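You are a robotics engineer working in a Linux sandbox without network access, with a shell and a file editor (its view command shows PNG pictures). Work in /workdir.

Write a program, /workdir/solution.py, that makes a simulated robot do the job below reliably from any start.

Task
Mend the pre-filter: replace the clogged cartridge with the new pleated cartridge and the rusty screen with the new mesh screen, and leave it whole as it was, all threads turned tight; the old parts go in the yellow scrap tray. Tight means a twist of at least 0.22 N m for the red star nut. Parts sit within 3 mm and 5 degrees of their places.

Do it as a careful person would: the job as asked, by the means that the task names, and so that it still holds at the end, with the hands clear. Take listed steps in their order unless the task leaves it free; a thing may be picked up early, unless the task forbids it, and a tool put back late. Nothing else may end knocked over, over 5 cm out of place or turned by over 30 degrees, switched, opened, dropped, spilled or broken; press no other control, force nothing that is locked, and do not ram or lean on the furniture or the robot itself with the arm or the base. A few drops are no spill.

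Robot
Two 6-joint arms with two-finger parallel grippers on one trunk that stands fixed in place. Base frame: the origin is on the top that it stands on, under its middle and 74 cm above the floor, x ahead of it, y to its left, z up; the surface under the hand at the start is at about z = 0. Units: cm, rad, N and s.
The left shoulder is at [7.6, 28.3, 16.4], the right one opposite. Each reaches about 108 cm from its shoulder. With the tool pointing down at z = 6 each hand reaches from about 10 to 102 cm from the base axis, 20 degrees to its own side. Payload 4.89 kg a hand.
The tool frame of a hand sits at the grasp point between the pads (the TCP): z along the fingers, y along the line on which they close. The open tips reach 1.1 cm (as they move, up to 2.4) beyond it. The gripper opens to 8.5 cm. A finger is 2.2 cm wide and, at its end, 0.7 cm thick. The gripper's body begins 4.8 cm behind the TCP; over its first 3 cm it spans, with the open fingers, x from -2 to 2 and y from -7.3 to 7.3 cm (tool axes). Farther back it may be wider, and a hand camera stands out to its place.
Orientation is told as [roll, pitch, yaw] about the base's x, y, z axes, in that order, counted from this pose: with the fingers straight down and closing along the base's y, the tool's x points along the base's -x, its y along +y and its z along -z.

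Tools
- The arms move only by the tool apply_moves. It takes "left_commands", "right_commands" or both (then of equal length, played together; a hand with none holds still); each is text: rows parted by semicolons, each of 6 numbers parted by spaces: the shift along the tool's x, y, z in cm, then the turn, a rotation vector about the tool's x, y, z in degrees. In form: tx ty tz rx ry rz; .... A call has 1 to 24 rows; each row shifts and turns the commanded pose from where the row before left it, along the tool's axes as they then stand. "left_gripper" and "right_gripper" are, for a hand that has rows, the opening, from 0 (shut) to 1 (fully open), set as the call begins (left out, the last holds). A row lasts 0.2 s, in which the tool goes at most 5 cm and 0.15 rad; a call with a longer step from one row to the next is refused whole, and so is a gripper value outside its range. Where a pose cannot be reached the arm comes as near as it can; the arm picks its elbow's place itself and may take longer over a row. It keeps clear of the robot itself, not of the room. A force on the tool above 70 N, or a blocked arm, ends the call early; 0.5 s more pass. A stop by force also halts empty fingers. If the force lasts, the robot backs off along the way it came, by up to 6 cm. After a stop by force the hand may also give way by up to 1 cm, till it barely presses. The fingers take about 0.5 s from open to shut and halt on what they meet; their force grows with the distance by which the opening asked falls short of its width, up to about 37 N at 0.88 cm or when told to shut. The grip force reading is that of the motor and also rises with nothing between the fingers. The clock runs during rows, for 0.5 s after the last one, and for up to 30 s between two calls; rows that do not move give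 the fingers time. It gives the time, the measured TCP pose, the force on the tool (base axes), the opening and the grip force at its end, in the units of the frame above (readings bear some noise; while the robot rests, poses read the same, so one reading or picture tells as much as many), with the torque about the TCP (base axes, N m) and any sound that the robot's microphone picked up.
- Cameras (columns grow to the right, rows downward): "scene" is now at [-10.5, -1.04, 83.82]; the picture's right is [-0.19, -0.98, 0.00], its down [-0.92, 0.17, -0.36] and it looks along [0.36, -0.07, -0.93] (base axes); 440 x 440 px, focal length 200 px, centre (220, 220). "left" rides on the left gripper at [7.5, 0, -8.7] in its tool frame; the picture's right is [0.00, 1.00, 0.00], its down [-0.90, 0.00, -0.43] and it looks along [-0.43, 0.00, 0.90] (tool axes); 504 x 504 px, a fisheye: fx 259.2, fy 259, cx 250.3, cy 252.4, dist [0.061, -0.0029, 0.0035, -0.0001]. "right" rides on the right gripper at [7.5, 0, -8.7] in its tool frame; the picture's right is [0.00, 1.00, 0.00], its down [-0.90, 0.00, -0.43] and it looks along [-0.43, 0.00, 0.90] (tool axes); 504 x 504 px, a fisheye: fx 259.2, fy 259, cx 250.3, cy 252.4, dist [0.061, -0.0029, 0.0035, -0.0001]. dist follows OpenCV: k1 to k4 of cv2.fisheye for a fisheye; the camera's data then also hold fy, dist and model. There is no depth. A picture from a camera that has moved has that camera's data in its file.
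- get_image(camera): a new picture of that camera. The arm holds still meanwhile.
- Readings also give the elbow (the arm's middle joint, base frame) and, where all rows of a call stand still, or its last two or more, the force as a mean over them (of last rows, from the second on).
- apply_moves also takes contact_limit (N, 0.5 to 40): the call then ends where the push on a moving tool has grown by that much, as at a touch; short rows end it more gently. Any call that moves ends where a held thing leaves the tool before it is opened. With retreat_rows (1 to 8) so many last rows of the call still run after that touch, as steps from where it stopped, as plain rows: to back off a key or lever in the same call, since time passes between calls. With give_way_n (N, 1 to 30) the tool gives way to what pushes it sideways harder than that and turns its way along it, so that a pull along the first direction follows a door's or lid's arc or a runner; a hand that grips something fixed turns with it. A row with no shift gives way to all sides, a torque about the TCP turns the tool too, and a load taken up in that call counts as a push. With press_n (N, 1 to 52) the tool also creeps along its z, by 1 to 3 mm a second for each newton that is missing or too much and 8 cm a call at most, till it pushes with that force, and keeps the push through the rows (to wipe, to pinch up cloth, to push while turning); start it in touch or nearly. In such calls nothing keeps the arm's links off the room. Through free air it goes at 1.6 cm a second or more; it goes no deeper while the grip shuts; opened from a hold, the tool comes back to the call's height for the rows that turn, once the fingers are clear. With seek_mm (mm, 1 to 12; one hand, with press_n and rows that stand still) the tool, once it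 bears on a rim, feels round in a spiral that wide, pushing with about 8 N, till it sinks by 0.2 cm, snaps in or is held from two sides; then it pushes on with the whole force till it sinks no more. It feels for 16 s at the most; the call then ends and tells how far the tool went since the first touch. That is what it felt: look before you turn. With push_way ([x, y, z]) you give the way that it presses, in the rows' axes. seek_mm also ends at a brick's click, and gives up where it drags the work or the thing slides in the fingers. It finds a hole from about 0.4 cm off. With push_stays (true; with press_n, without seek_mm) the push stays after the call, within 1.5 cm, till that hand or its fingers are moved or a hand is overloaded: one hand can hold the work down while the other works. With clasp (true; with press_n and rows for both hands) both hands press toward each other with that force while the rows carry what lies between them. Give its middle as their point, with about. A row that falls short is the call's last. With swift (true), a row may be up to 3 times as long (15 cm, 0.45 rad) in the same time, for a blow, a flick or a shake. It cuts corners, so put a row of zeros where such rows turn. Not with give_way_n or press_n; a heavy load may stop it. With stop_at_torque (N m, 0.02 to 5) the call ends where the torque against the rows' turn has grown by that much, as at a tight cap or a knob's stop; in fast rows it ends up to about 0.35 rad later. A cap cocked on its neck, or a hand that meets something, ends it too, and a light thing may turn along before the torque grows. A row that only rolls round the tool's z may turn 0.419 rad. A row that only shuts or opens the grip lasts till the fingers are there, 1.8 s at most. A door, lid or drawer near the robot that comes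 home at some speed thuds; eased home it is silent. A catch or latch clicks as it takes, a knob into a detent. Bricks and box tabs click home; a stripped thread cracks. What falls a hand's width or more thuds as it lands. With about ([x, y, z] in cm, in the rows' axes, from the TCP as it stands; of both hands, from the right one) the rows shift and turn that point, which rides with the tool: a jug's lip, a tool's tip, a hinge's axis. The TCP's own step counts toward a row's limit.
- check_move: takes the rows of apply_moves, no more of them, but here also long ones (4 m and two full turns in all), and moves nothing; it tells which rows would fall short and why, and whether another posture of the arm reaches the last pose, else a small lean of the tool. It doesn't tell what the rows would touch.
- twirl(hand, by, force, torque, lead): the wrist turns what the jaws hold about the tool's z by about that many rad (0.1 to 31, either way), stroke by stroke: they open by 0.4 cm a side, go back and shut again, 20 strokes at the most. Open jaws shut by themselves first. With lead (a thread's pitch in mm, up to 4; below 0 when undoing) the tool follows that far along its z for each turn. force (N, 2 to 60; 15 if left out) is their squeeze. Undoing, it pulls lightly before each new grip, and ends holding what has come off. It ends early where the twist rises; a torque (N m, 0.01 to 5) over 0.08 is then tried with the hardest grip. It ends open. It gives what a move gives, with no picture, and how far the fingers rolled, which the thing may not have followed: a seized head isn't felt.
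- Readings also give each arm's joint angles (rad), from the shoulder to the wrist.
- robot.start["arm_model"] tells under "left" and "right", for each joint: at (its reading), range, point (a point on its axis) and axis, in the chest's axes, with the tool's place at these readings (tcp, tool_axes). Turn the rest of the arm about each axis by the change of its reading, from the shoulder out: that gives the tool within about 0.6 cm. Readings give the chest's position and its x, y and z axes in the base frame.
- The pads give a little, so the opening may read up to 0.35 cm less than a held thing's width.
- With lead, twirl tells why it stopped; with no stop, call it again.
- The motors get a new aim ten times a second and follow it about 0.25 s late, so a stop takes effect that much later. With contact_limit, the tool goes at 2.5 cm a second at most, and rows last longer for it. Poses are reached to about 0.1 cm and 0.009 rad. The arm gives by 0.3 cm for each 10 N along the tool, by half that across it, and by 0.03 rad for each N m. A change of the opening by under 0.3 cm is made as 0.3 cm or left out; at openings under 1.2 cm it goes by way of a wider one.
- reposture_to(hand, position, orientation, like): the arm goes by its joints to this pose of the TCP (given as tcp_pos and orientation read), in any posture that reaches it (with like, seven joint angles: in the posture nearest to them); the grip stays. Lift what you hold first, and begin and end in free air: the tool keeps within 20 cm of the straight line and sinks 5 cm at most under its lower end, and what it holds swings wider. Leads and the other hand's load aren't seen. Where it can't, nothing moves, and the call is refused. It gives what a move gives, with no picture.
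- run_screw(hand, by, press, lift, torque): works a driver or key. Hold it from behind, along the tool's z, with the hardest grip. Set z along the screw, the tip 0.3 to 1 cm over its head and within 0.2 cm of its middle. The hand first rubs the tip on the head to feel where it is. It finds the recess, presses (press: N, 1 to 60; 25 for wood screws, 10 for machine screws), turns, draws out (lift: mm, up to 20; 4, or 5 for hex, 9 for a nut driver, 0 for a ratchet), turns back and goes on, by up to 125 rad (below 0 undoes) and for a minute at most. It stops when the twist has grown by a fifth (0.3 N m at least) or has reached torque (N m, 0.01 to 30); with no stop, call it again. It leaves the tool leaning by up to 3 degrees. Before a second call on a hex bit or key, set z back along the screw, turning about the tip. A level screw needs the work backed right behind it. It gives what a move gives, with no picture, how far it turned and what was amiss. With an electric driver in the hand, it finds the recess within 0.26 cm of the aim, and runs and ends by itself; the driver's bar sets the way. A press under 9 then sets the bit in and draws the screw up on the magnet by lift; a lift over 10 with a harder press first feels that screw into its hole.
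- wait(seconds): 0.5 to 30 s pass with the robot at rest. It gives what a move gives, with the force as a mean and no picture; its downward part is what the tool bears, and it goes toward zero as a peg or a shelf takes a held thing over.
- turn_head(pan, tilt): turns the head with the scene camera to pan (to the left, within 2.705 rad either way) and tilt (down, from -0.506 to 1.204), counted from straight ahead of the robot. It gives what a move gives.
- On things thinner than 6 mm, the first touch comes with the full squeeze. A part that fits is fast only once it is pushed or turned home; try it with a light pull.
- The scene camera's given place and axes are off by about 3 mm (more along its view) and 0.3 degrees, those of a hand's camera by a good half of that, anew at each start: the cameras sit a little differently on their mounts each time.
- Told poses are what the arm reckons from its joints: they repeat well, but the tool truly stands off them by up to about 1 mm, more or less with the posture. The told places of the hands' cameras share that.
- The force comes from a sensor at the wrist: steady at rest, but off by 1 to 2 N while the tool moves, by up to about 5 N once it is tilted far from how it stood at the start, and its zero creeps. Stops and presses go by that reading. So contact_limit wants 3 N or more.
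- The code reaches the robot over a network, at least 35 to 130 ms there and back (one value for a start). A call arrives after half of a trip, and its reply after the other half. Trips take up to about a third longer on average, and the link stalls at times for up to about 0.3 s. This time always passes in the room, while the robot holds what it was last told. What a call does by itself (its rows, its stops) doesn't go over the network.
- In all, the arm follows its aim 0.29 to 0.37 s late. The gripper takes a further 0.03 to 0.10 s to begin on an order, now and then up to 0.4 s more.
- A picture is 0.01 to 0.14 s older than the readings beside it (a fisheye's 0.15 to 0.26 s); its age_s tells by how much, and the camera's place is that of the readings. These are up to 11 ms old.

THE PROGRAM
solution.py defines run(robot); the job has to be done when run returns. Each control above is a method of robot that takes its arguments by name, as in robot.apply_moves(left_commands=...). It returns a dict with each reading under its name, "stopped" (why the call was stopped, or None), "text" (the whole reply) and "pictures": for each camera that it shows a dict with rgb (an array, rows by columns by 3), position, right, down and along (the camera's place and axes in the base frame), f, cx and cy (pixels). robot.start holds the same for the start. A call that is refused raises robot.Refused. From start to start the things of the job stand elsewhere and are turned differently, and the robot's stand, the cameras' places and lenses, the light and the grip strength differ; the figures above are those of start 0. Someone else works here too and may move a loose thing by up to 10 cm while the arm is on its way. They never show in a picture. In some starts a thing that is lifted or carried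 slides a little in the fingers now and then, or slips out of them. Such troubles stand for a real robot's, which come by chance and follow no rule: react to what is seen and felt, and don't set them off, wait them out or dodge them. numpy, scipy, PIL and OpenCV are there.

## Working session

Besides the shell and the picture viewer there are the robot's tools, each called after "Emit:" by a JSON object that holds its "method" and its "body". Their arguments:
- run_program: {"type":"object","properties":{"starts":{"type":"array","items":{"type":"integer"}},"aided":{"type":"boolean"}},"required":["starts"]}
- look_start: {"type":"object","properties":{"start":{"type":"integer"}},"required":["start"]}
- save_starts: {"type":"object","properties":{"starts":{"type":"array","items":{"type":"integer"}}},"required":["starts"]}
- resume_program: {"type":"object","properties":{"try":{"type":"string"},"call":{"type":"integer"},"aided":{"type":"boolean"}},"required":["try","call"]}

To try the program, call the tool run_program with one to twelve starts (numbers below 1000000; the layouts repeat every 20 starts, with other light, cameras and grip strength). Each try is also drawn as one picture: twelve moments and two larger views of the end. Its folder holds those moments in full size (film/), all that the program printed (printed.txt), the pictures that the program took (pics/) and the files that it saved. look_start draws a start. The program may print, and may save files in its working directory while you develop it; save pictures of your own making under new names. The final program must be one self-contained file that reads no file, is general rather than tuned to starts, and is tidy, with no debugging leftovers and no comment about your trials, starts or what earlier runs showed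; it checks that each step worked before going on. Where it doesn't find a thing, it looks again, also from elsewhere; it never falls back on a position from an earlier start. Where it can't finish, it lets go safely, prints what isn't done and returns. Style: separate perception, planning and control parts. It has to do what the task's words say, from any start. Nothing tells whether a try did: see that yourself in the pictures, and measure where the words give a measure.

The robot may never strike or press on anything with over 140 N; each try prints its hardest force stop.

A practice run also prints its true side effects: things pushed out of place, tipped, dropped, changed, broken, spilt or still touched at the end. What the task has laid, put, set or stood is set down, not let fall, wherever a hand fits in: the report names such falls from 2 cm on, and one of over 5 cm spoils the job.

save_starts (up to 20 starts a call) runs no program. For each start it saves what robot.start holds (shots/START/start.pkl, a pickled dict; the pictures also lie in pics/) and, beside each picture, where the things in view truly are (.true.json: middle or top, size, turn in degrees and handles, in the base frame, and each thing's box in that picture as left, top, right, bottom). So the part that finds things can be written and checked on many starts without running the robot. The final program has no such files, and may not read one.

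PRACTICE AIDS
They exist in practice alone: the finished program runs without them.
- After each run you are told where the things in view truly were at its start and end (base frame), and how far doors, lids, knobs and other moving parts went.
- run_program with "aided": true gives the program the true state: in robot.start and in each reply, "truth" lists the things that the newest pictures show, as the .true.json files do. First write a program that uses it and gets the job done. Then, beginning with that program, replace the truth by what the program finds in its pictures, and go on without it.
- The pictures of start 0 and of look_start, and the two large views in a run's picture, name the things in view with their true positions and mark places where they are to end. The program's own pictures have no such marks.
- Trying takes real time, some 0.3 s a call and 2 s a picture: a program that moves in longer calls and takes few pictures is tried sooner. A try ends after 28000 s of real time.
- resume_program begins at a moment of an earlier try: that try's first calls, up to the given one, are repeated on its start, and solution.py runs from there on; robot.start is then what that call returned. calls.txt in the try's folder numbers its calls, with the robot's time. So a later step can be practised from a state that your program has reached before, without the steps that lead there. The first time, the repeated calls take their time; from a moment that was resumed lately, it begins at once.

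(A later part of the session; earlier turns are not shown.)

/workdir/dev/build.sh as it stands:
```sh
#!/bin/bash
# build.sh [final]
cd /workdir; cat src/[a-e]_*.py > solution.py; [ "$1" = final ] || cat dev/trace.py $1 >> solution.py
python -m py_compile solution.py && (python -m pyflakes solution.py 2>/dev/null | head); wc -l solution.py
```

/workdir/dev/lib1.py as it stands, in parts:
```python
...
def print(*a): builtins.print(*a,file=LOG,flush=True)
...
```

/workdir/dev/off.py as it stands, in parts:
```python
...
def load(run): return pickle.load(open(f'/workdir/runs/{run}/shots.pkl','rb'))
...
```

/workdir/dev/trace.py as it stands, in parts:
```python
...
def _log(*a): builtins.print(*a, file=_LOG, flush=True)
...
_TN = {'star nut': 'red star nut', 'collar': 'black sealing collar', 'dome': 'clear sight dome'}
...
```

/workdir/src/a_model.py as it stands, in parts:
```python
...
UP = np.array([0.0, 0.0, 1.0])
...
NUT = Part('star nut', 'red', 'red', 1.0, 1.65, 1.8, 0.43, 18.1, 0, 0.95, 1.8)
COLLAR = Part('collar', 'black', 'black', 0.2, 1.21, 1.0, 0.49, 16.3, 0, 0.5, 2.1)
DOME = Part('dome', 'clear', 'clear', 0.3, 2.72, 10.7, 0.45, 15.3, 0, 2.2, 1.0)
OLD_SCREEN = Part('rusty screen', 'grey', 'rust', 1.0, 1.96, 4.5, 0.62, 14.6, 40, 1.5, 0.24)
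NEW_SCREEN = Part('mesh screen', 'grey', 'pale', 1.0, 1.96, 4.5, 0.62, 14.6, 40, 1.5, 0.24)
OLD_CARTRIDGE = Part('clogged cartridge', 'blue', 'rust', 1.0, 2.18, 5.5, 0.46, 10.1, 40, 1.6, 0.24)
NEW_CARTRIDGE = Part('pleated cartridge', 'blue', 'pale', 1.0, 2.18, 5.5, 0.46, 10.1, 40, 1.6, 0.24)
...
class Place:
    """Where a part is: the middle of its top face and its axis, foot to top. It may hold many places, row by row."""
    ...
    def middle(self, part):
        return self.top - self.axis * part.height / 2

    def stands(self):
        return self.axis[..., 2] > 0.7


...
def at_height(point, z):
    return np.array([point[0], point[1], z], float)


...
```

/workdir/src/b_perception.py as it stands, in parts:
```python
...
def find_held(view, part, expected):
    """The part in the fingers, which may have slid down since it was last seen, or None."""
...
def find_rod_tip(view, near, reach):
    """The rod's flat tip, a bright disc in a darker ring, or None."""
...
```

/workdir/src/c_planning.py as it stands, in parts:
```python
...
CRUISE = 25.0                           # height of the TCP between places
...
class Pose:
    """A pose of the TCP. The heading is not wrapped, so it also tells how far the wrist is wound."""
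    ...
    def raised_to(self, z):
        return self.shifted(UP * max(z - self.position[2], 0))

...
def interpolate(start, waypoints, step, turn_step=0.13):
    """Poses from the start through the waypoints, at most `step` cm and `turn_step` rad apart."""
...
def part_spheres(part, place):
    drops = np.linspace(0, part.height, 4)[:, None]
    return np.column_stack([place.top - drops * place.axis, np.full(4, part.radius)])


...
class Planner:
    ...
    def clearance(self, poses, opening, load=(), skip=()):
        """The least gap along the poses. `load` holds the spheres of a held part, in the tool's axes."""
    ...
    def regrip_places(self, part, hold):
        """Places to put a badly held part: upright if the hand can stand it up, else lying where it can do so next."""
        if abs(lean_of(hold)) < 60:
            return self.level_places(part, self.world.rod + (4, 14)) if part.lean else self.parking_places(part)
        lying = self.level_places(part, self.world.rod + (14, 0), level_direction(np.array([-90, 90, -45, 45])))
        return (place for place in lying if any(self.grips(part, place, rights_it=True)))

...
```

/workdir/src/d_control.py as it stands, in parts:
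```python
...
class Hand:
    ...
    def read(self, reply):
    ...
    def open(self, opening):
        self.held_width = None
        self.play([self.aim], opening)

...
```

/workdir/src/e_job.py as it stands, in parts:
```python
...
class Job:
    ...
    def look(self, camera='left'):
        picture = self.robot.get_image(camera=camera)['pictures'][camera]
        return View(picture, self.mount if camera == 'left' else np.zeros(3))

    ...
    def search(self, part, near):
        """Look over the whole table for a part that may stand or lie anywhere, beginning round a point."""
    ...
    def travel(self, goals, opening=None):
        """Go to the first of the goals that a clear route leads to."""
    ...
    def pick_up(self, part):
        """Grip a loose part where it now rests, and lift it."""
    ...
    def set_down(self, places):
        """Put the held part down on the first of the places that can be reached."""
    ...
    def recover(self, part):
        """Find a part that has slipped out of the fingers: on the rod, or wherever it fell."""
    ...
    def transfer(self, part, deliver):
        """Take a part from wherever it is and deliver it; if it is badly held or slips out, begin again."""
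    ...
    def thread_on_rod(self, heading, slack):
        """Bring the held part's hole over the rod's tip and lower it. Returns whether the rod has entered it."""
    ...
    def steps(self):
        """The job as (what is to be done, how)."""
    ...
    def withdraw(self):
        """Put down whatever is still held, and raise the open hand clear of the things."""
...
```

```bash
cd /workdir; awk '/> transfer clogged/,/> transfer pleated/' runs/011_start43/log.txt | cut -c1-175; for s in 40 42 43 44 45 46; do echo "== $s"; awk '/> tighten_nut/,0' runs/011_start$s/log.txt | grep -o "Tz[-0-9.]*\|^< .*\|^> tighten" | tr '\n' ' '; echo; grep "^< feel_top\|^< measure_slide\|^< slide_down" runs/011_start$s/log.txt | awk '{printf "%s:%s ", substr($2,1,1),$3}'; echo; grep -c seek_mm runs/011_start$s/log.txt; done
```

```text
> transfer clogged cartridge _
> grip_on_rod clogged cartridge
> come_over clogged cartridge _ 12.40
> travel [Q([17.19  0.43 21.08] h-20 [ 0. 40.  0.])] 6.96
   #105 t193 appl{gripper: 0.82} p[17.21,0.4,21.15] F[1.2,-0.3,2.2] Tz0.00 w6.99  
< come_over [P([ 1.03  0.   -0.99] [ 0.64  0.   -0.77]),P([17.05  0.49 10.1 ] [0. 0. 1.]),Q([17.19  0.43  8.68] h-20 [ 0. 40.  0.])]
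   #106 t195 appl p[17.2,0.43,12.8] F[1.5,0.8,2.3] Tz0.10 w6.99  
   #107 t197 appl{contact_limit: 6.0} p[17.17,0.47,8.73] F[2.0,1.3,1.6] Tz0.16 w6.99  
> grip clogged cartridge P([17.05  0.49 10.1 ] [0. 0. 1.])
   #108 t199 appl{gripper: 0.0} p[17.19,0.46,8.76] F[1.6,0.7,2.1] Tz0.07 w4.32  
< grip True
> draw_off
   #109 t202 appl{contact_limit: 15.0} p[17.18,0.43,14.93] F[2.6,-1.1,1.6] Tz0.15 w0.75 STOP in row 14 (left hand): the held thing left the tool; the commanded pose is now the
> recover clogged cartridge
   #110 t203 appl{gripper: 0.82} p[17.18,0.44,14.93] F[1.3,0.2,2.2] Tz0.04 w6.96  
   #111 t207 wait{seconds: 3.0} p[17.18,0.44,14.93] F[1.1,0.6,1.8] Tz0.07 w6.96  
> feel_top clogged cartridge
   #112 t208 appl p[17.7,0.28,15.86] F[1.3,0.4,2.0] Tz0.04 w6.96  
   #113 t210 appl{gripper: 0.28} p[17.68,0.28,15.87] F[1.7,0.5,1.5] Tz0.07 w2.40  
   #114 t213 appl{contact_limit: 4.0} p[17.78,0.23,12.63] F[2.3,-0.7,2.9] Tz0.01 w2.40 STOP in row 13 (left hand): the force on the tool changed by as much as was asked; the c
   #115 t214 appl p[17.76,0.27,14.11] F[1.6,0.5,1.7] Tz0.05 w2.40  
< feel_top 10.07
> grip_on_rod clogged cartridge
> come_over clogged cartridge _ 12.40
> travel [Q([17.19  0.43 21.06] h-20 [ 0. 40.  0.])] 6.96
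   #118 t217 appl{gripper: 0.82} p[17.18,0.49,21.06] F[1.4,0.3,3.2] Tz0.03 w6.99  
< come_over [P([ 1.03  0.   -0.99] [ 0.64  0.   -0.77]),P([17.05  0.49 10.07] [0. 0. 1.]),Q([17.19  0.43  8.66] h-20 [ 0. 40.  0.])]
   #119 t219 appl p[17.21,0.46,12.77] F[1.3,0.6,2.7] Tz0.07 w6.99  
   #120 t221 appl{contact_limit: 6.0} p[17.19,0.45,8.65] F[1.0,0.2,1.9] Tz0.04 w6.99  
> grip clogged cartridge P([17.05  0.49 10.07] [0. 0. 1.])
   #121 t223 appl{gripper: 0.0} p[17.15,0.44,8.68] F[1.3,0.4,2.3] Tz0.06 w4.29  
< grip True
> draw_off
   #122 t228 appl{contact_limit: 15.0} p[17.16,0.46,20.26] F[1.4,0.4,0.9] Tz0.03 w4.29  
   #123 t231 appl{contact_limit: 15.0} p[17.16,0.5,23.6] F[1.1,-0.2,1.7] Tz-0.01 w4.29  
> scrap clogged cartridge
> set_down _
> come_over clogged cartridge _ 5.50
> travel [Q([ 20.28 -18.32  10.61] h-30 [ 0.  40.1  0. ])] None
   #126 t235 appl p[20.26,-18.3,10.51] F[1.7,0.0,1.2] Tz0.05 w4.23  
< come_over [P([ 0.98  0.   -0.99] [ 0.64 -0.   -0.76]),P([ 20.19 -18.27   6.5 ] [0. 0. 1.]),Q([ 20.28 -18.32   5.11] h-30 [ 0.  40.1  0. ])]
   #127 shot 8
   #128 t238 appl{contact_limit: 4.0} p[20.25,-18.31,5.37] F[1.0,0.3,3.5] Tz0.05 w4.23 STOP in row 15 (left hand): the force on the tool changed by as much as was asked; the c
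> let_go
   #129 t240 appl{gripper: 0.75} p[20.25,-18.31,5.36] F[1.2,0.0,2.3] Tz0.05 w6.36  
   #130 t242 appl p[20.24,-18.29,10.45] F[0.9,-0.6,0.8] Tz-0.05 w6.36  
< scrap True
> transfer pleated cartridge _
== 40
> tighten Tz0.00 Tz0.01 Tz0.00 Tz-0.03 Tz0.25 Tz0.30 Tz0.34 < tighten_nut True Tz0.00 Tz-0.01 Tz-0.01 Tz0.00 Tz0.01 Tz0.00 < feel_top 18.08 < screw_on True Tz0.02 Tz0.01 
m:0.07 s:-0.09 f:10.08 m:0.14 s:-0.09 f:14.59 m:-0.07 s:0.03 f:15.26 m:0.07 s:-0.02 f:16.30 m:0.00 s:0.71 f:18.08 
1
== 42
> tighten Tz0.01 Tz0.00 Tz-0.01 Tz0.01 Tz0.30 Tz0.38 < tighten_nut True Tz0.01 Tz0.00 Tz0.00 Tz0.00 Tz0.02 Tz0.00 < feel_top 18.06 < screw_on True Tz0.00 Tz0.00 
m:0.11 s:-0.12 f:10.06 m:0.11 s:-0.05 f:14.56 m:0.65 s:-0.59 f:15.25 m:0.00 s:0.11 f:16.25 m:0.00 s:0.70 f:18.06 
1
== 43
> tighten Tz0.00 Tz0.01 Tz0.00 Tz-0.03 Tz0.14 Tz0.19 Tz0.23 Tz0.28 Tz0.33 < tighten_nut True Tz-0.03 Tz-0.02 Tz0.00 Tz0.00 Tz-0.03 Tz-0.02 < feel_top 18.05 < screw_on True Tz-0.02 Tz-0.03 
f:10.07 m:0.05 s:-0.15 f:10.05 m:0.11 s:-0.16 f:14.54 m:0.04 s:0.54 f:15.25 m:-0.06 s:0.19 f:16.24 m:-0.01 s:0.82 f:18.05 
1
== 44
> tighten Tz0.00 Tz0.01 Tz0.02 Tz0.05 Tz0.20 Tz0.24 Tz0.32 Tz0.42 < tighten_nut True Tz0.00 Tz-0.01 Tz-0.02 Tz-0.01 Tz0.01 Tz-0.02 < feel_top 18.05 < screw_on True Tz-0.02 Tz-0.02 
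m:0.09 s:-0.12 f:10.02 m:0.04 s:-0.04 f:14.54 m:0.09 s:-0.05 f:15.22 m:-0.09 s:0.18 f:16.22 m:0.09 s:0.67 f:18.05 
1
== 45
> tighten Tz0.02 Tz0.02 Tz0.01 Tz0.01 Tz0.04 Tz0.28 Tz0.37 < tighten_nut True Tz0.02 Tz0.00 Tz0.02 Tz0.01 Tz0.02 Tz0.01 < feel_top 18.03 < screw_on True Tz0.01 Tz0.01 
m:0.05 s:-0.09 f:10.08 m:0.19 s:-0.08 f:14.57 m:0.04 s:0.02 f:15.25 m:0.25 s:0.17 f:16.23 m:0.04 s:0.68 f:18.03 
0
== 46
> tighten Tz0.00 Tz0.00 Tz0.00 Tz0.00 Tz0.07 Tz-0.04 Tz0.25 Tz0.32 Tz0.40 < tighten_nut True Tz0.00 Tz0.00 Tz0.00 Tz0.01 Tz0.01 Tz0.00 < feel_top 18.08 < screw_on True Tz-0.01 Tz0.00 
m:0.00 s:0.06 f:10.08 m:0.00 s:0.00 f:14.59 m:-0.05 s:0.02 f:15.27 m:-0.01 s:0.04 f:16.28 m:-0.02 s:0.94 f:18.08 
0
```

View /workdir/runs/011_start43/film.png

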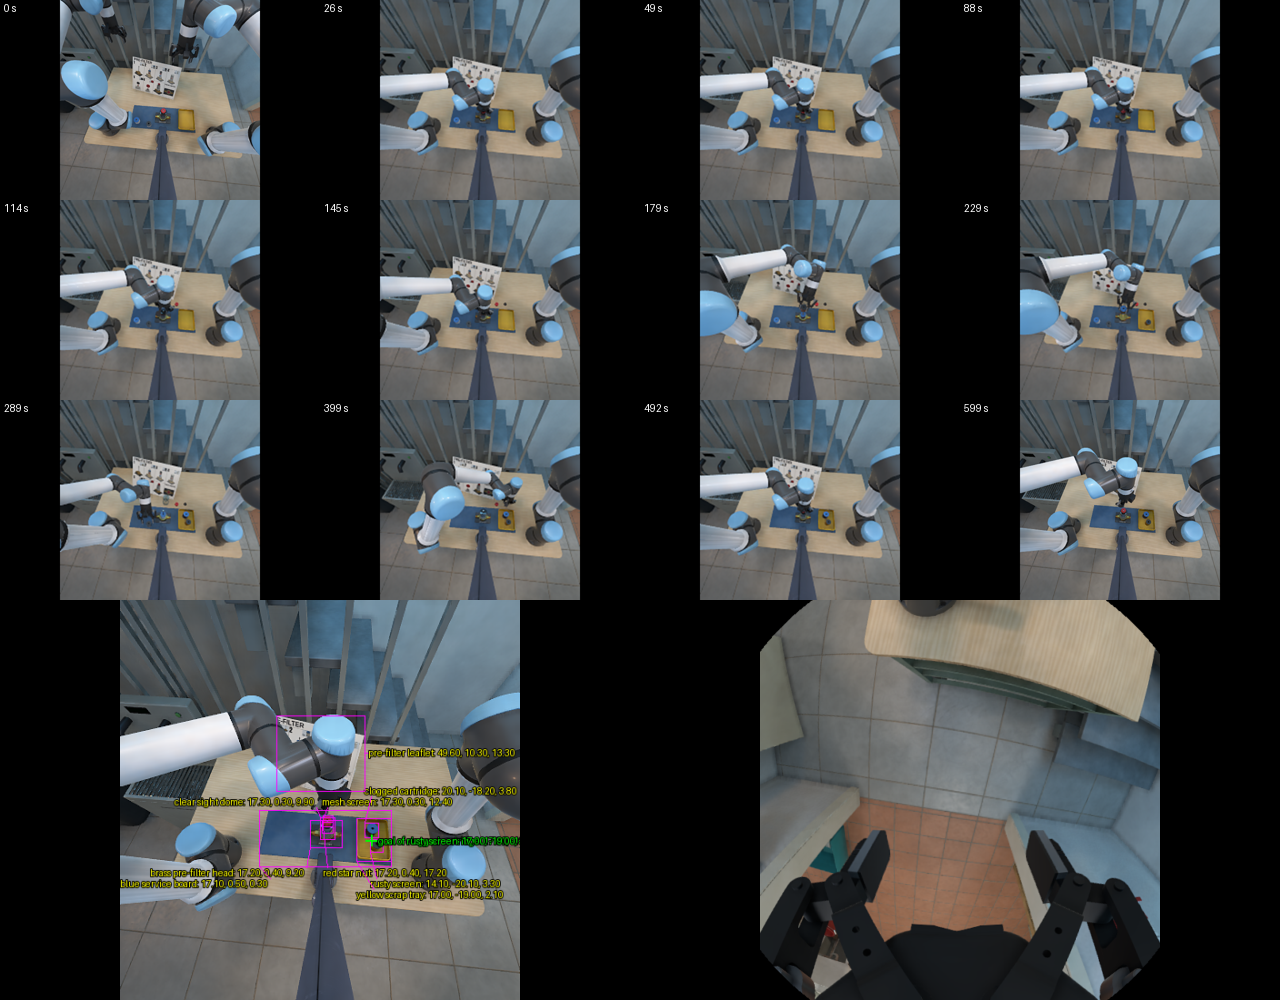

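```bash
cd /workdir; python - <<'EOF'
import pickle,re
for s in (40,42,43,44,45,46):
    S=pickle.load(open(f'runs/011_start{s}/shots.pkl','rb')); last=None; out=[]
    for i,x in enumerate(S):
        t=next((t for t in x['truth'] if 'head' in t['name']),None)
        if t and t['centre'][:2]!=last: last=t['centre'][:2]; out.append('%d:%s%s'%(i,x['tag'][:13].replace('transfer:',''),last))
    print(s,*out)
    log=open(f'runs/011_start{s}/log.txt').read()
    for m in re.finditer(r'> thread_on_rod.*?< slide_down \S+',log,re.S):
        seg=m.group(0); name=re.findall(r'> transfer (\w+)',log[:m.start()])[-1]
        tip=re.findall(r'= find_rod_tip.*',log[:m.start()])[-1]
        print('    ',name,'feels',seg.count('contact_limit: 5'),'seek',seg.count('seek_mm'),tip[19:80])
EOF
awk '/> screw_on/,/> tighten/' runs/011_start43/log.txt | cut -c1-150 | head -36
```

```text
40 0:[17.0, 0.5] 24:pick_up:coll/[17.1, 0.5]
     pleated feels 2 seek 0 [17.01  0.55] -> [17.01  0.55] TRUE [17.0, 0.5, 9.1]
     mesh feels 1 seek 0 [17.01  0.55] -> [17.04  0.55] TRUE [17.0, 0.5, 9.1]
     dome feels 7 seek 1 [17.04  0.55] -> [17.08  0.56] TRUE [17.0, 0.5, 9.2]
     collar feels 2 seek 0 [17.08  0.56] -> [17.09  0.52] TRUE [17.1, 0.5, 9.1]
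     star feels 1 seek 0 [17.09  0.52] -> [17.13  0.53] TRUE [17.1, 0.5, 9.2]
42 0:[17.0, 0.5]
     pleated feels 2 seek 0 [17.03  0.51] -> [17.08  0.5 ] TRUE [17.0, 0.5, 9.1]
     mesh feels 1 seek 0 [17.08  0.5 ] -> [17.07  0.51] TRUE [17.0, 0.5, 9.2]
     dome feels 5 seek 0 [17.07  0.51] -> [17.04  0.52] TRUE [17.0, 0.5, 9.2]
     collar feels 3 seek 0 [17.04  0.52] -> [17.08  0.54] TRUE [17.0, 0.5, 9.1]
     star feels 5 seek 1 [17.08  0.54] -> [17.11  0.5 ] TRUE [17.0, 0.5, 9.2]
43 0:[17.0, 0.5] 21:pick_up:coll/[17.1, 0.5]
     pleated feels 2 seek 0 [17.05  0.49] -> [17.09  0.44] TRUE [17.0, 0.5, 9.1]
     mesh feels 1 seek 0 [17.09  0.44] -> [17.1   0.44] TRUE [17.0, 0.5, 9.1]
     dome feels 7 seek 0 [17.1   0.44] -> [17.11  0.47] TRUE [17.0, 0.5, 9.2]
     collar feels 4 seek 1 [17.11  0.47] -> [17.16  0.45] TRUE [17.1, 0.5, 9.2]
     star feels 3 seek 0 [17.16  0.45] -> [17.18  0.42] TRUE [17.1, 0.5, 9.2]
44 0:[17.0, 0.5] 4:park:star/set[17.0, 0.4]
     pleated feels 2 seek 0 [16.96  0.47] -> [16.94  0.36] TRUE [17.0, 0.4, 9.2]
     mesh feels 2 seek 0 [16.94  0.36] -> [16.94  0.38] TRUE [17.0, 0.4, 9.2]
     dome feels 4 seek 0 [16.94  0.38] -> [16.86  0.37] TRUE [17.0, 0.4, 9.2]
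     collar feels 4 seek 1 [16.86  0.37] -> [16.93  0.38] TRUE [17.0, 0.4, 9.2]
     star feels 2 seek 0 [16.93  0.38] -> [16.96  0.4 ] TRUE [17.0, 0.4, 9.2]
45 0:[17.0, -4.5] 4:park:star/set[17.0, -4.4]
     pleated feels 2 seek 0 [16.92 -4.43] -> [16.9 -4.4] TRUE [17.0, -4.4, 9.1]
     mesh feels 1 seek 0 [16.9 -4.4] -> [16.94 -4.41] TRUE [17.0, -4.4, 9.2]
     dome feels 2 seek 0 [16.94 -4.41] -> [16.86 -4.34] TRUE [17.0, -4.4, 9.2]
     collar feels 2 seek 0 [16.86 -4.34] -> [16.91 -4.37] TRUE [17.0, -4.4, 9.2]
     star feels 1 seek 0 [16.91 -4.37] -> [16.93 -4.36] TRUE [17.0, -4.4, 9.2]
46 0:[17.0, 0.5]
     pleated feels 2 seek 0 [17.01  0.48] -> [17.01  0.4 ] TRUE [17.0, 0.5, 9.1]
     mesh feels 2 seek 0 [17.01  0.4 ] -> [17.    0.47] TRUE [17.0, 0.5, 9.2]
     dome feels 3 seek 0 [17.    0.47] -> [16.97  0.45] TRUE [17.0, 0.5, 9.2]
     collar feels 1 seek 0 [16.97  0.45] -> [17.02  0.51] TRUE [17.0, 0.5, 9.2]
     star feels 1 seek 0 [17.02  0.51] -> [17.05  0.49] TRUE [17.0, 0.5, 9.1]
> screw_on star nut
> line_up
> travel _
   #274 t451 appl p[24.16,-2.15,23.39] F[-0.1,-0.6,1.0] Tz-0.02 w3.48  
   #275 shot 28
  = find_rod_tip V28 [17.16  0.45] -> [17.18  0.42] TRUE [17.1, 0.5, 9.2]
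> measure_slide V28
  = find_held V28 star nut -> P([24.19 -2.14 22.52] [0. 0. 1.]) TRUE [24.1, -2.1, 21.6] top22.5 tilt0
< measure_slide -0.01
< line_up True
> thread_on_rod 103.01 1.00
   #276 t456 appl p[17.13,0.43,23.4] F[0.5,-0.7,0.5] Tz-0.01 w3.48  
   #277 t457 appl p[17.11,0.42,22.11] F[-0.1,-1.0,0.7] Tz-0.02 w3.48  
   #278 t458 appl p[17.14,0.39,21.59] F[-0.1,-0.7,1.4] Tz0.00 w3.48  
   #279 t460 appl p[17.22,0.41,21.59] F[0.1,-0.9,0.8] Tz0.00 w3.48  
> slide_down 103.01 1.00
   #280 t461 appl{contact_limit: 5.0} p[17.21,0.42,20.27] F[0.3,-0.6,0.1] Tz-0.03 w3.36 STOP in row 6 (left hand): the force on the tool changed by as
   #281 t462 wait{seconds: 0.5} p[17.2,0.42,20.27] F[0.4,-0.8,0.0] Tz-0.03 w3.36  
   #282 t464 appl p[17.2,0.43,20.36] F[0.4,-0.5,-0.3] Tz-0.03 w3.36  
   #283 t465 appl{contact_limit: 5.0} p[17.18,0.38,20.02] F[-0.1,-0.2,0.2] Tz-0.04 w3.36 STOP in row 3 (left hand): the force on the tool changed by a
   #284 t466 wait{seconds: 0.5} p[17.18,0.38,20.03] F[0.1,-0.3,0.3] Tz-0.04 w3.36  
   #285 t467 appl p[17.18,0.38,20.22] F[0.6,0.0,0.7] Tz-0.02 w3.36  
   #286 t468 appl{contact_limit: 5.0} p[17.13,0.41,19.79] F[0.0,-0.7,2.2] Tz0.02 w3.36 STOP in row 3 (left hand): the force on the tool changed by as 
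< slide_down 0.82
< thread_on_rod True
   #287 t472 appl{stop_at_torque: 0.2} p[17.18,0.4,19.78] F[-1.8,2.9,3.5] Tz-0.01 w3.36  
   #288 t474 appl{gripper: 0.6} p[17.18,0.41,19.78] F[-0.7,-0.4,0.8] Tz-0.02 w5.16  
   #289 t477 appl p[17.21,0.4,19.62] F[-0.2,-0.8,0.8] Tz-0.04 w5.16  
   #290 t479 appl{gripper: 0.0} p[17.16,0.38,19.64] F[-3.3,-0.9,1.6] Tz-0.01 w3.48  
   #291 t483 appl{stop_at_torque: 0.2} p[17.18,0.41,19.48] F[-0.6,2.8,0.6] Tz0.02 w3.45  
   #292 t484 appl{gripper: 0.6} p[17.18,0.41,19.47] F[0.4,-0.4,0.6] Tz-0.01 w5.13  
   #293 t487 appl p[17.21,0.41,19.44] F[1.2,0.3,0.9] Tz-0.02 w5.16  
   #294 t489 appl{gripper: 0.0} p[17.16,0.4,19.46] F[-1.1,0.1,1.1] Tz0.00 w3.57  
   #295 t492 appl{stop_at_torque: 0.2} p[17.23,0.42,19.38] F[0.0,0.0,1.7] Tz0.03 w3.51  
   #296 t493 appl{gripper: 0.6} p[17.23,0.42,19.38] F[0.3,-0.7,1.8] Tz-0.01 w5.13  
   #297 t497 appl p[17.25,0.38,19.35] F[0.7,-0.5,1.4] Tz-0.01 w5.13  
```

```bash
cd /workdir; python - <<'EOF'
import re
for s in (40,42,43,44,45,46):
    log=open(f'runs/011_start{s}/log.txt').read()
    for m in re.finditer(r'> thread_on_rod.*?< slide_down (\S+)',log,re.S):
        seg=m.group(0); name=re.findall(r'> transfer (\w+)',log[:m.start()])[-1]
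        if name not in ('dome','collar','star'): continue
        held=re.findall(r'= find_held.*',log[:m.start()])[-1]
        P=re.search(r'P\(\[(.*?)\]',held).group(1).split(); T=re.search(r'TRUE \[(.*?)\]',held).group(1).split(',')
        rows=[(l,[float(v) for v in re.search(r' p\[(.*?)\]',l).group(1).split(',')],re.search(r'F\[(.*?)\]',l).group(1)) for l in seg.split('\n') if ' p[' in l]
        z0=rows[-1][1][2]-float(m.group(1))
        print(s,name,'held err %.2f %.2f'%(float(P[0])-float(T[0]),float(P[1])-float(T[1])),held[-5:],' '.join('%s%.2f(%.2f,%.2f)'%('S' if 'seek' in l else '',p[2]-z0,p[0],p[1]) for l,p,f in rows if 'contact_limit' in l or 'seek' in l))
EOF
```

```text
40 dome held err -0.11 -0.02 tilt0 4.95(17.13,0.71) 2.78(17.11,0.71) 2.82(17.15,0.66) 2.69(17.09,0.61) 2.73(17.10,0.62) 2.61(17.03,0.57) S0.03(16.95,0.45) 0.03(16.95,0.45)
40 collar held err 0.02 0.08 tilt0 2.07(17.09,0.47) -0.02(17.10,0.46)
40 star held err 0.11 0.02 tilt0 0.71(17.04,0.63)
42 dome held err -0.13 0.04 tilt0 4.99(17.15,0.61) 2.09(17.11,0.55) 2.03(17.04,0.53) 1.97(17.03,0.57) -0.59(17.03,0.55)
42 collar held err -0.04 0.05 tilt0 2.27(16.97,0.57) 2.22(16.96,0.58) 0.11(16.97,0.56)
42 star held err 0.11 0.01 tilt0 1.16(17.07,0.53) 1.10(17.05,0.54) 1.11(17.07,0.55) 1.14(17.05,0.57) S0.70(17.03,0.58) 0.70(17.03,0.57)
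43 dome held err -0.09 0.09 tilt0 4.92(17.18,0.47) 3.34(17.17,0.49) 3.29(17.13,0.49) 3.14(16.99,0.48) 0.55(16.99,0.46) 0.55(16.96,0.46) 0.54(16.96,0.50)
43 collar held err -0.03 0.00 tilt0 2.44(17.04,0.47) 2.44(17.07,0.44) 2.44(17.07,0.46) S0.19(16.95,0.48) 0.19(16.95,0.47)
43 star held err 0.09 -0.04 tilt0 1.30(17.21,0.42) 1.05(17.18,0.38) 0.82(17.13,0.41)
44 dome held err -0.17 0.01 tilt0 4.90(16.90,0.43) 2.62(16.87,0.43) 2.57(16.85,0.43) -0.05(16.79,0.42)
44 collar held err -0.11 0.02 tilt0 2.35(16.77,0.43) 2.34(16.79,0.43) 2.29(16.78,0.44) S0.19(16.73,0.60) 0.18(16.73,0.60)
44 star held err 0.00 -0.03 tilt0 1.09(16.91,0.39) 0.67(16.96,0.46)
45 dome held err -0.29 0.09 tilt0 4.95(16.93,-4.34) 0.02(16.87,-4.39)
45 collar held err -0.20 0.07 tilt0 2.25(16.82,-4.36) 0.17(16.84,-4.36)
45 star held err -0.04 0.01 tilt0 0.68(16.90,-4.34)
46 dome held err -0.11 -0.15 tilt0 4.96(16.94,0.65) 2.60(16.95,0.61) 0.02(17.01,0.57)
46 collar held err -0.02 -0.02 tilt0 0.04(16.88,0.52)
46 star held err 0.03 -0.03 tilt0 0.94(17.00,0.52)
```

```bash
cd /workdir; cat > dev/drop.py <<'EOF'


# ---- practice only: drop parts on purpose and recover them
def _run(robot):
    job = Job(robot); steps = list(job.steps())
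    for _, step in steps[:6]: step()
    rng = np.random.default_rng(int(robot.start['pictures']['scene']['rgb'].sum()))
    parts = [NUT, COLLAR, DOME, NEW_CARTRIDGE, NEW_SCREEN]
    order = [parts[i] for i in rng.permutation(5)] + [(OLD_SCREEN, OLD_CARTRIDGE)[rng.integers(2)]]
    hand, world = job.hand, job.world
    def tr(part):
        t = _TRUTH.get(_TN.get(part.name, part.name)); return t and '%s/%s' % (t['centre'], t['tilt'])
    for part in order:
        t0 = _T[0]; n0 = _N[0]; del _EVENTS[:]; msg = ''
        try:
            _log('@@ drop', part.name)
            job.pick_up(part)
            goals = []
            while len(goals) < 8:
                xy = np.array([rng.uniform(15, 32), world.rod[1] + rng.uniform(-16, 18)])
                if np.linalg.norm(xy - world.rod) > 5:
                    goals.append(Pose(at_height(xy, rng.uniform(12, 22) + part.height / 2), -20 + rng.uniform(-30, 30), np.radians([rng.uniform(-25, 25), part.lean * 0.7 + rng.uniform(-25, 25), 0])))
            job.travel(g for g in goals if job.planner.clearance(interpolate(g, [g, g.raised_to(CRUISE)], 3), 8, [part_spheres(part, job.hold)]) > 1)
            _TRUTH.pop(_TN.get(part.name, part.name), None)
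            job.recover(part)
            p = world.loose.get(part); msg = 'true %s found %s' % (tr(part), p and '%s%s' % (p.middle(part).round(1), 'S' if p.stands() else 'L'))
            job.transfer(part, job.scrap if part.side == 'rust' else lambda part: job.set_down(job.planner.regrip_places(part, job.hold)) or True)
            job.look(); msg += ' OK ' + str(tr(part))
        except (Trouble, robot.Refused) as e:
            msg += ' FAIL %s %s' % (str(e)[:50], tr(part)); _log(traceback.format_exc()[-600:])
            job.withdraw(); job.held = None
            t = _TRUTH.get(_TN.get(part.name, part.name))
            if t: world.loose[part] = Place(np.array(t['centre']) + UP * part.height / 2, UP)
        print(part.name[:4], '#%d' % n0, msg.replace(', ', ','), '%.0fs' % (_T[0] - t0), ' '.join(e[:3] for e in _EVENTS))
    del _EVENTS[:]
EOF
dev/build.sh dev/drop.py
```

```text
1379 solution.py
```

Emit:
{"method": "run_program", "body": {"starts": [47,48,49,50,51,52], "aided": true}}

```text
start 47: the program ran to its end; ended at 799 s after 641 calls; force stops 0; side effects: none; picture: runs/012_start47/film.png
truly, at the start (base frame, cm): pleated cartridge middle [28.3, 22.7, 3.1], turned -97.0 degrees; mesh screen middle [16.5, 24.3, 2.9], turned -86.0 degrees; clear sight dome middle [17.0, 5.5, 9.9], turned -90.0 degrees; red star nut middle [17.0, 5.5, 17.2], turned -90.0 degrees; clogged cartridge middle [17.0, 5.5, 7.4], turned -90.0 degrees; rusty screen middle [17.0, 5.5, 12.4], turned -90.0 degrees; scrap tray top [17.0, -14.0, 1.0], turned -90.0 degrees; pre-filter leaflet middle [48.7, 7.9, 13.3], turned -95.0 degrees
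truly, at the end (base frame, cm): 
star #117 true [21.7,19.1,1.5]/180 found [21.6 19.   1.5]S OK [31.0,-5.0,0.9]/180 57s rec sea reg
mesh #157 true [34.4,14.1,2.0]/90 found [34.6 13.6  1.6]L OK [20.1,18.9,2.9]/0 120s rec sea reg reg reg
plea #240 true None found [36.4 -2.6  2.1]L FAIL there is no clear way for the hand and the pleated None 36s rec sea
coll #262 true None found [20.6  5.   2.4]L FAIL there is no clear way for the hand and the collar None 33s rec sea
dome #285 true None found [ 22.4 -13.9   4. ]L FAIL the dome could not be picked up None 192s rec sea sea sea sea sea sea sea sea sea
rust #547 true None found [ 28.8 -22.7   1.9]L OK None 130s rec sea reg reg

t 798 real 1020 shots 99

start 48: the program ran to its end; ended at 619 s after 449 calls; force stops 0; side effects: none; picture: runs/012_start48/film.png
truly, at the start (base frame, cm): pleated cartridge middle [15.6, 17.7, 3.4], turned 38.0 degrees; mesh screen middle [28.0, 20.2, 2.7], turned -44.0 degrees; clear sight dome middle [17.0, 0.5, 9.9], turned -90.0 degrees; black sealing collar middle [17.0, 0.5, 15.8], turned -90.0 degrees; red star nut middle [17.0, 0.5, 17.2], turned -90.0 degrees; clogged cartridge middle [17.0, 0.5, 7.4], turned -90.0 degrees; rusty screen middle [17.0, 0.5, 12.4], turned -90.0 degrees; scrap tray top [17.0, -19.0, 1.0], turned -90.0 degrees; pre-filter leaflet middle [49.7, 3.3, 13.3], turned -99.0 degrees
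truly, at the end (base frame, cm): pleated cartridge middle [21.0, 13.9, 3.3], turned -165.0 degrees; mesh screen middle [-1.6, 8.9, 2.0], turned 91.0 degrees; clear sight dome middle [33.0, 3.1, 2.8], turned 120.0 degrees; black sealing collar middle [19.6, -11.2, 1.1], turned -57.0 degrees; red star nut middle [31.1, -9.0, 0.9], turned -172.0 degrees; clogged cartridge middle [20.7, -18.6, 3.8], turned -84.0 degrees; rusty screen middle [14.4, -20.1, 3.3], turned -162.0 degrees; scrap tray top [17.0, -19.0, 1.0], turned -90.0 degrees; yellow scrap tray middle [17.0, -19.0, 2.1], turned -90.0 degrees; brass pre-filter head middle [17.0, 0.5, 9.1], turned -90.0 degrees; blue service board middle [17.0, 0.5, 0.3], turned -90.0 degrees; pre-filter leaflet middle [49.7, 3.3, 13.3], turned -99.0 degrees
star #126 true None found [28.9  6.6  0.9]S OK [31.1,-9.0,0.9]/180 82s rec sea reg reg
plea #184 true [4.1,-6.3,2.8]/180 found [ 4.2 -6.3  2.8]S OK [21.0,13.9,3.4]/180 70s rec sea reg
dome #234 true [32.4,3.9,2.8]/90 found [32.4  3.9  2.7]L FAIL there is no clear way for the hand and the dome [32.4,3.9,2.8]/90 56s rec sea sea
coll #273 true [19.6,-11.2,1.1]/0 found [3.4 2.6 1.3]L FAIL there is no clear way for the hand and the collar [19.6,-11.2,1.1]/0 45s rec sea
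mesh #341 true [-1.6,8.9,2.0]/90 found [-1.   8.9  1.6]L FAIL there is no clear way for the hand and the mesh sc [-1.6,8.9,2.0]/90 37s rec sea
rust #391 true [23.9,4.0,2.9]/180 found [24.   3.9  2.8]S OK [14.4,-20.1,3.3]/180 87s rec sea reg

t 619 real 838 shots 65

start 49: the program ran to its end; ended at 500 s after 533 calls; force stops 0; side effects: none; picture: runs/012_start49/film.png
truly, at the start (base frame, cm): pleated cartridge middle [9.8, 10.8, 3.4], turned 172.0 degrees; mesh screen middle [16.6, 22.5, 2.9], turned 18.0 degrees; clear sight dome middle [17.0, 0.5, 9.9], turned -90.0 degrees; black sealing collar middle [17.0, 0.5, 15.8], turned -90.0 degrees; red star nut middle [17.0, 0.5, 17.2], turned -90.0 degrees; clogged cartridge middle [17.0, 0.5, 7.4], turned -90.0 degrees; rusty screen middle [17.0, 0.5, 12.4], turned -90.0 degrees; scrap tray top [17.0, -19.0, 1.0], turned -90.0 degrees; pre-filter leaflet middle [48.6, 7.8, 13.3], turned -88.0 degrees
truly, at the end (base frame, cm): pleated cartridge middle [21.0, 14.0, 3.3], turned -165.0 degrees; mesh screen middle [30.9, -6.0, 2.0], turned 93.0 degrees; clear sight dome middle [32.7, 0.4, 5.4], turned -89.0 degrees; red star nut middle [31.8, -11.7, 0.9], turned -131.0 degrees; clogged cartridge middle [20.2, -20.0, 3.7], turned -91.0 degrees; rusty screen middle [14.3, -18.1, 3.2], turned -80.0 degrees; scrap tray top [17.0, -19.0, 1.0], turned -90.0 degrees; yellow scrap tray middle [17.0, -19.0, 2.1], turned -90.0 degrees; brass pre-filter head middle [17.0, 0.5, 9.1], turned -90.0 degrees; blue service board middle [17.0, 0.5, 0.3], turned -90.0 degrees
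plea #132 true [24.9,13.9,2.8]/91 found [25.3 13.9  2.1]L OK [21.0,14.0,3.4]/180 89s rec sea reg reg
star #196 true [27.4,-16.6,1.4]/21 found [ 27.9 -16.7   0.9]S OK [31.0,-9.1,0.9]/0 78s rec sea reg reg
mesh #253 true [30.9,-6.0,2.0]/90 found [30.8 -6.   2. ]L FAIL there is no clear way for the hand and the mesh sc [30.9,-6.0,2.0]/90 34s rec sea
coll #277 true [32.9,11.2,1.2]/90 found [  7.8 -21.    1.9]L FAIL there is no clear way for the hand and the collar [32.9,11.2,1.2]/90 37s rec sea
dome #325  FAIL there is no clear way for the hand and the dome [32.7,0.4,5.4]/0 15s 
rust #455  FAIL there is no clear way for the hand and the rusty s [14.3,-18.1,3.2]/0 11s 

t 500 real 734 shots 45

start 50: the program ran to its end; ended at 739 s after 744 calls; force stops 0; side effects: prefilter old cartridge on the floor; prefilter old cartridge was dropped, not set down; picture: runs/012_start50/film.png
truly, at the start (base frame, cm): pleated cartridge middle [8.6, 14.0, 3.4], turned -68.0 degrees; mesh screen middle [21.6, 17.5, 2.9], turned 90.0 degrees; clear sight dome middle [17.0, 0.5, 9.9], turned -90.0 degrees; black sealing collar middle [17.0, 0.5, 15.8], turned -90.0 degrees; red star nut middle [17.0, 0.5, 17.2], turned -90.0 degrees; clogged cartridge middle [17.0, 0.5, 7.4], turned -90.0 degrees; rusty screen middle [17.0, 0.5, 12.4], turned -90.0 degrees; scrap tray top [17.0, -19.0, 1.0], turned -90.0 degrees; pre-filter leaflet middle [49.5, 6.1, 13.3], turned -86.0 degrees
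truly, at the end (base frame, cm): pleated cartridge middle [18.6, -20.1, 3.2], turned 0.0 degrees; mesh screen middle [24.2, 3.4, 2.5], turned -5.0 degrees; clear sight dome middle [32.3, 2.8, 3.0], turned -81.0 degrees; black sealing collar middle [21.0, 14.4, 1.1], turned -87.0 degrees; red star nut middle [32.2, -9.4, 0.9], turned -17.0 degrees; rusty screen middle [14.1, -19.9, 3.3], turned -74.0 degrees; scrap tray top [17.0, -19.0, 1.0], turned -90.0 degrees; yellow scrap tray middle [17.0, -19.0, 2.1], turned -90.0 degrees; brass pre-filter head middle [17.0, 0.5, 9.2], turned -90.0 degrees; blue service board middle [17.0, 0.5, 0.3], turned -90.0 degrees
star #128 true [24.8,3.8,1.5]/180 found [24.8  3.8  1.5]S OK [32.0,-10.1,0.9]/180 80s rec sea reg reg
plea #186 true [18.6,-13.9,6.1]/160 found [ 18.9 -14.7   4.2]S FAIL the pleated cartridge could not be picked up [18.6,-13.9,6.1]/160 137s rec sea sea sea sea sea sea sea sea sea
coll #474 true [21.0,14.4,1.1]/0 found [20.7  0.8  2.4]L FAIL there is no clear way for the hand and the collar [21.0,14.4,1.1]/0 62s rec sea
mesh #562 true [25.6,2.9,2.6]/90 found [25.8  2.8  2.5]L FAIL the arm did not get where it was sent [25.6,2.9,2.6]/90 138s rec sea sea sea sea sea sea
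dome #649 true [31.2,6.9,3.0]/94 found [ 22.4 -18.8   4. ]L FAIL there is no clear way for the hand and the dome [31.2,6.9,3.0]/94 36s rec sea
clog #679 true [-36.2,16.1,-71.2]/180 found [ 10.6 -22.2   3.1]L FAIL there is no clear way for the hand and the clogged [-36.2,16.1,-71.2]/180 54s rec sea

t 739 real 965 shots 94

start 51: the program ran to its end; ended at 868 s after 597 calls; force stops 0; side effects: none; picture: runs/012_start51/film.png
truly, at the start (base frame, cm): pleated cartridge middle [25.6, 22.7, 3.4], turned 95.0 degrees; mesh screen middle [11.9, 23.9, 2.9], turned -3.0 degrees; clear sight dome middle [17.0, 5.5, 9.9], turned -90.0 degrees; black sealing collar middle [17.0, 5.5, 15.8], turned -90.0 degrees; red star nut middle [17.0, 5.5, 17.2], turned -90.0 degrees; clogged cartridge middle [17.0, 5.5, 7.4], turned -90.0 degrees; rusty screen middle [17.0, 5.5, 12.4], turned -90.0 degrees; scrap tray top [17.0, -14.0, 1.0], turned -90.0 degrees; pre-filter leaflet middle [47.5, 10.3, 13.3], turned -89.0 degrees
truly, at the end (base frame, cm): pleated cartridge middle [11.4, 19.3, 2.7], turned -54.0 degrees; mesh screen middle [24.3, 13.0, 2.9], turned 89.0 degrees; clear sight dome middle [32.0, -0.5, 3.0], turned -110.0 degrees; black sealing collar middle [32.2, -12.0, 0.5], turned 48.0 degrees; red star nut middle [31.9, -19.2, 0.9], turned 27.0 degrees; clogged cartridge middle [34.2, 9.9, 2.2], turned -135.0 degrees; rusty screen middle [16.6, -15.2, 3.3], turned -94.0 degrees; scrap tray top [19.4, -14.4, 1.0], turned -93.0 degrees; pre-filter leaflet middle [47.8, 10.3, 13.3], turned -89.0 degrees; brass pre-filter head middle [16.9, 5.5, 9.1], turned -90.0 degrees; blue service board middle [17.0, 5.5, 0.3], turned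 -90.0 degrees; yellow scrap tray middle [19.4, -14.4, 2.1], turned -93.0 degrees
coll #115 true [29.2,16.8,0.5]/180 found [29.1 16.8  0.6]S OK [32.2,-12.0,0.5]/180 76s rec sea reg reg
plea #173 true [12.3,19.6,2.8]/90 found [12.8 19.7  2.7]L FAIL there is no clear way for the hand and the pleated [12.3,19.6,2.8]/90 34s rec sea
mesh #196 true [25.0,11.8,3.6]/40 found [24.9 12.4  2.7]L FAIL the mesh screen could not be picked up [25.0,11.8,3.6]/40 223s rec sea sea sea sea sea sea sea sea sea
dome #340 true [31.9,-0.6,3.1]/93 found [ 22.4 -13.8   4. ]L FAIL there is no clear way for the hand and the dome [31.9,-0.6,3.1]/93 78s rec sea sea sea
star #411 true [32.0,12.6,0.9]/0 found [32.  12.5  0.9]S OK [31.9,-19.2,0.9]/0 56s rec sea reg
clog #451 true [34.1,19.8,2.2]/90 found [34.6 19.6  2. ]L FAIL the clogged cartridge could not be picked up [34.2,9.9,2.2]/90 178s rec sea reg sea sea sea sea sea sea sea sea

t 868 real 1085 shots 126

start 52: the program ran to its end; ended at 728 s after 531 calls; force stops 0; side effects: prefilter old cartridge was dropped, not set down; picture: runs/012_start52/film.png
truly, at the start (base frame, cm): pleated cartridge middle [13.0, 19.4, 3.4], turned 170.0 degrees; mesh screen middle [22.6, 24.9, 2.9], turned 8.0 degrees; clear sight dome middle [17.0, 0.5, 9.9], turned -90.0 degrees; black sealing collar middle [17.0, 0.5, 15.8], turned -90.0 degrees; red star nut middle [17.0, 0.5, 17.2], turned -90.0 degrees; clogged cartridge middle [17.0, 0.5, 7.4], turned -90.0 degrees; rusty screen middle [17.0, 0.5, 12.4], turned -90.0 degrees; scrap tray top [17.0, -19.0, 1.0], turned -90.0 degrees; pre-filter leaflet middle [46.4, 9.8, 13.3], turned -88.0 degrees
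truly, at the end (base frame, cm): pleated cartridge middle [20.8, 15.0, 3.3], turned 58.0 degrees; mesh screen middle [21.0, 23.0, 2.9], turned 46.0 degrees; clear sight dome middle [34.6, 6.2, 2.7], turned 6.0 degrees; red star nut middle [31.7, -18.0, 0.9], turned -143.0 degrees; clogged cartridge middle [30.0, 1.7, 2.8], turned -108.0 degrees; rusty screen middle [14.4, -20.2, 3.3], turned -71.0 degrees; scrap tray top [17.0, -19.0, 1.0], turned -90.0 degrees; pre-filter leaflet middle [46.5, 9.8, 13.3], turned -88.0 degrees; brass pre-filter head middle [17.0, 0.5, 9.1], turned -90.0 degrees; blue service board middle [17.0, 0.5, 0.3], turned -90.0 degrees; yellow scrap tray middle [17.0, -19.0, 2.1], turned -90.0 degrees
star #128 true [19.9,10.3,1.5]/180 found [19.9 10.3  1.5]S OK [31.0,-9.8,0.9]/180 56s rec sea reg
dome #168 true [30.2,5.4,2.8]/90 found [ 22.5 -18.8   4. ]L FAIL there is no clear way for the hand and the dome [30.2,5.4,2.8]/90 35s rec sea
plea #195 true [25.6,-1.8,2.8]/91 found [25.9 -2.4  2.7]L OK [20.8,15.0,3.4]/0 133s rec sea sea reg reg reg
mesh #287 true [33.2,16.9,2.3]/180 found [33.1 16.8  2.2]S OK [21.0,23.0,2.9]/180 66s rec sea reg
coll #339 true [25.8,-11.2,1.8]/90 found [20.6  1.   2.4]L FAIL there is no clear way for the hand and the collar [25.8,-11.2,1.8]/90 86s sea rec sea sea
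clog #436 true [30.0,1.7,2.8]/0 found [29.9  1.6  2.8]S FAIL the clogged cartridge could not be picked up [30.0,1.7,2.8]/0 112s rec sea

t 728 real 937 shots 89
```

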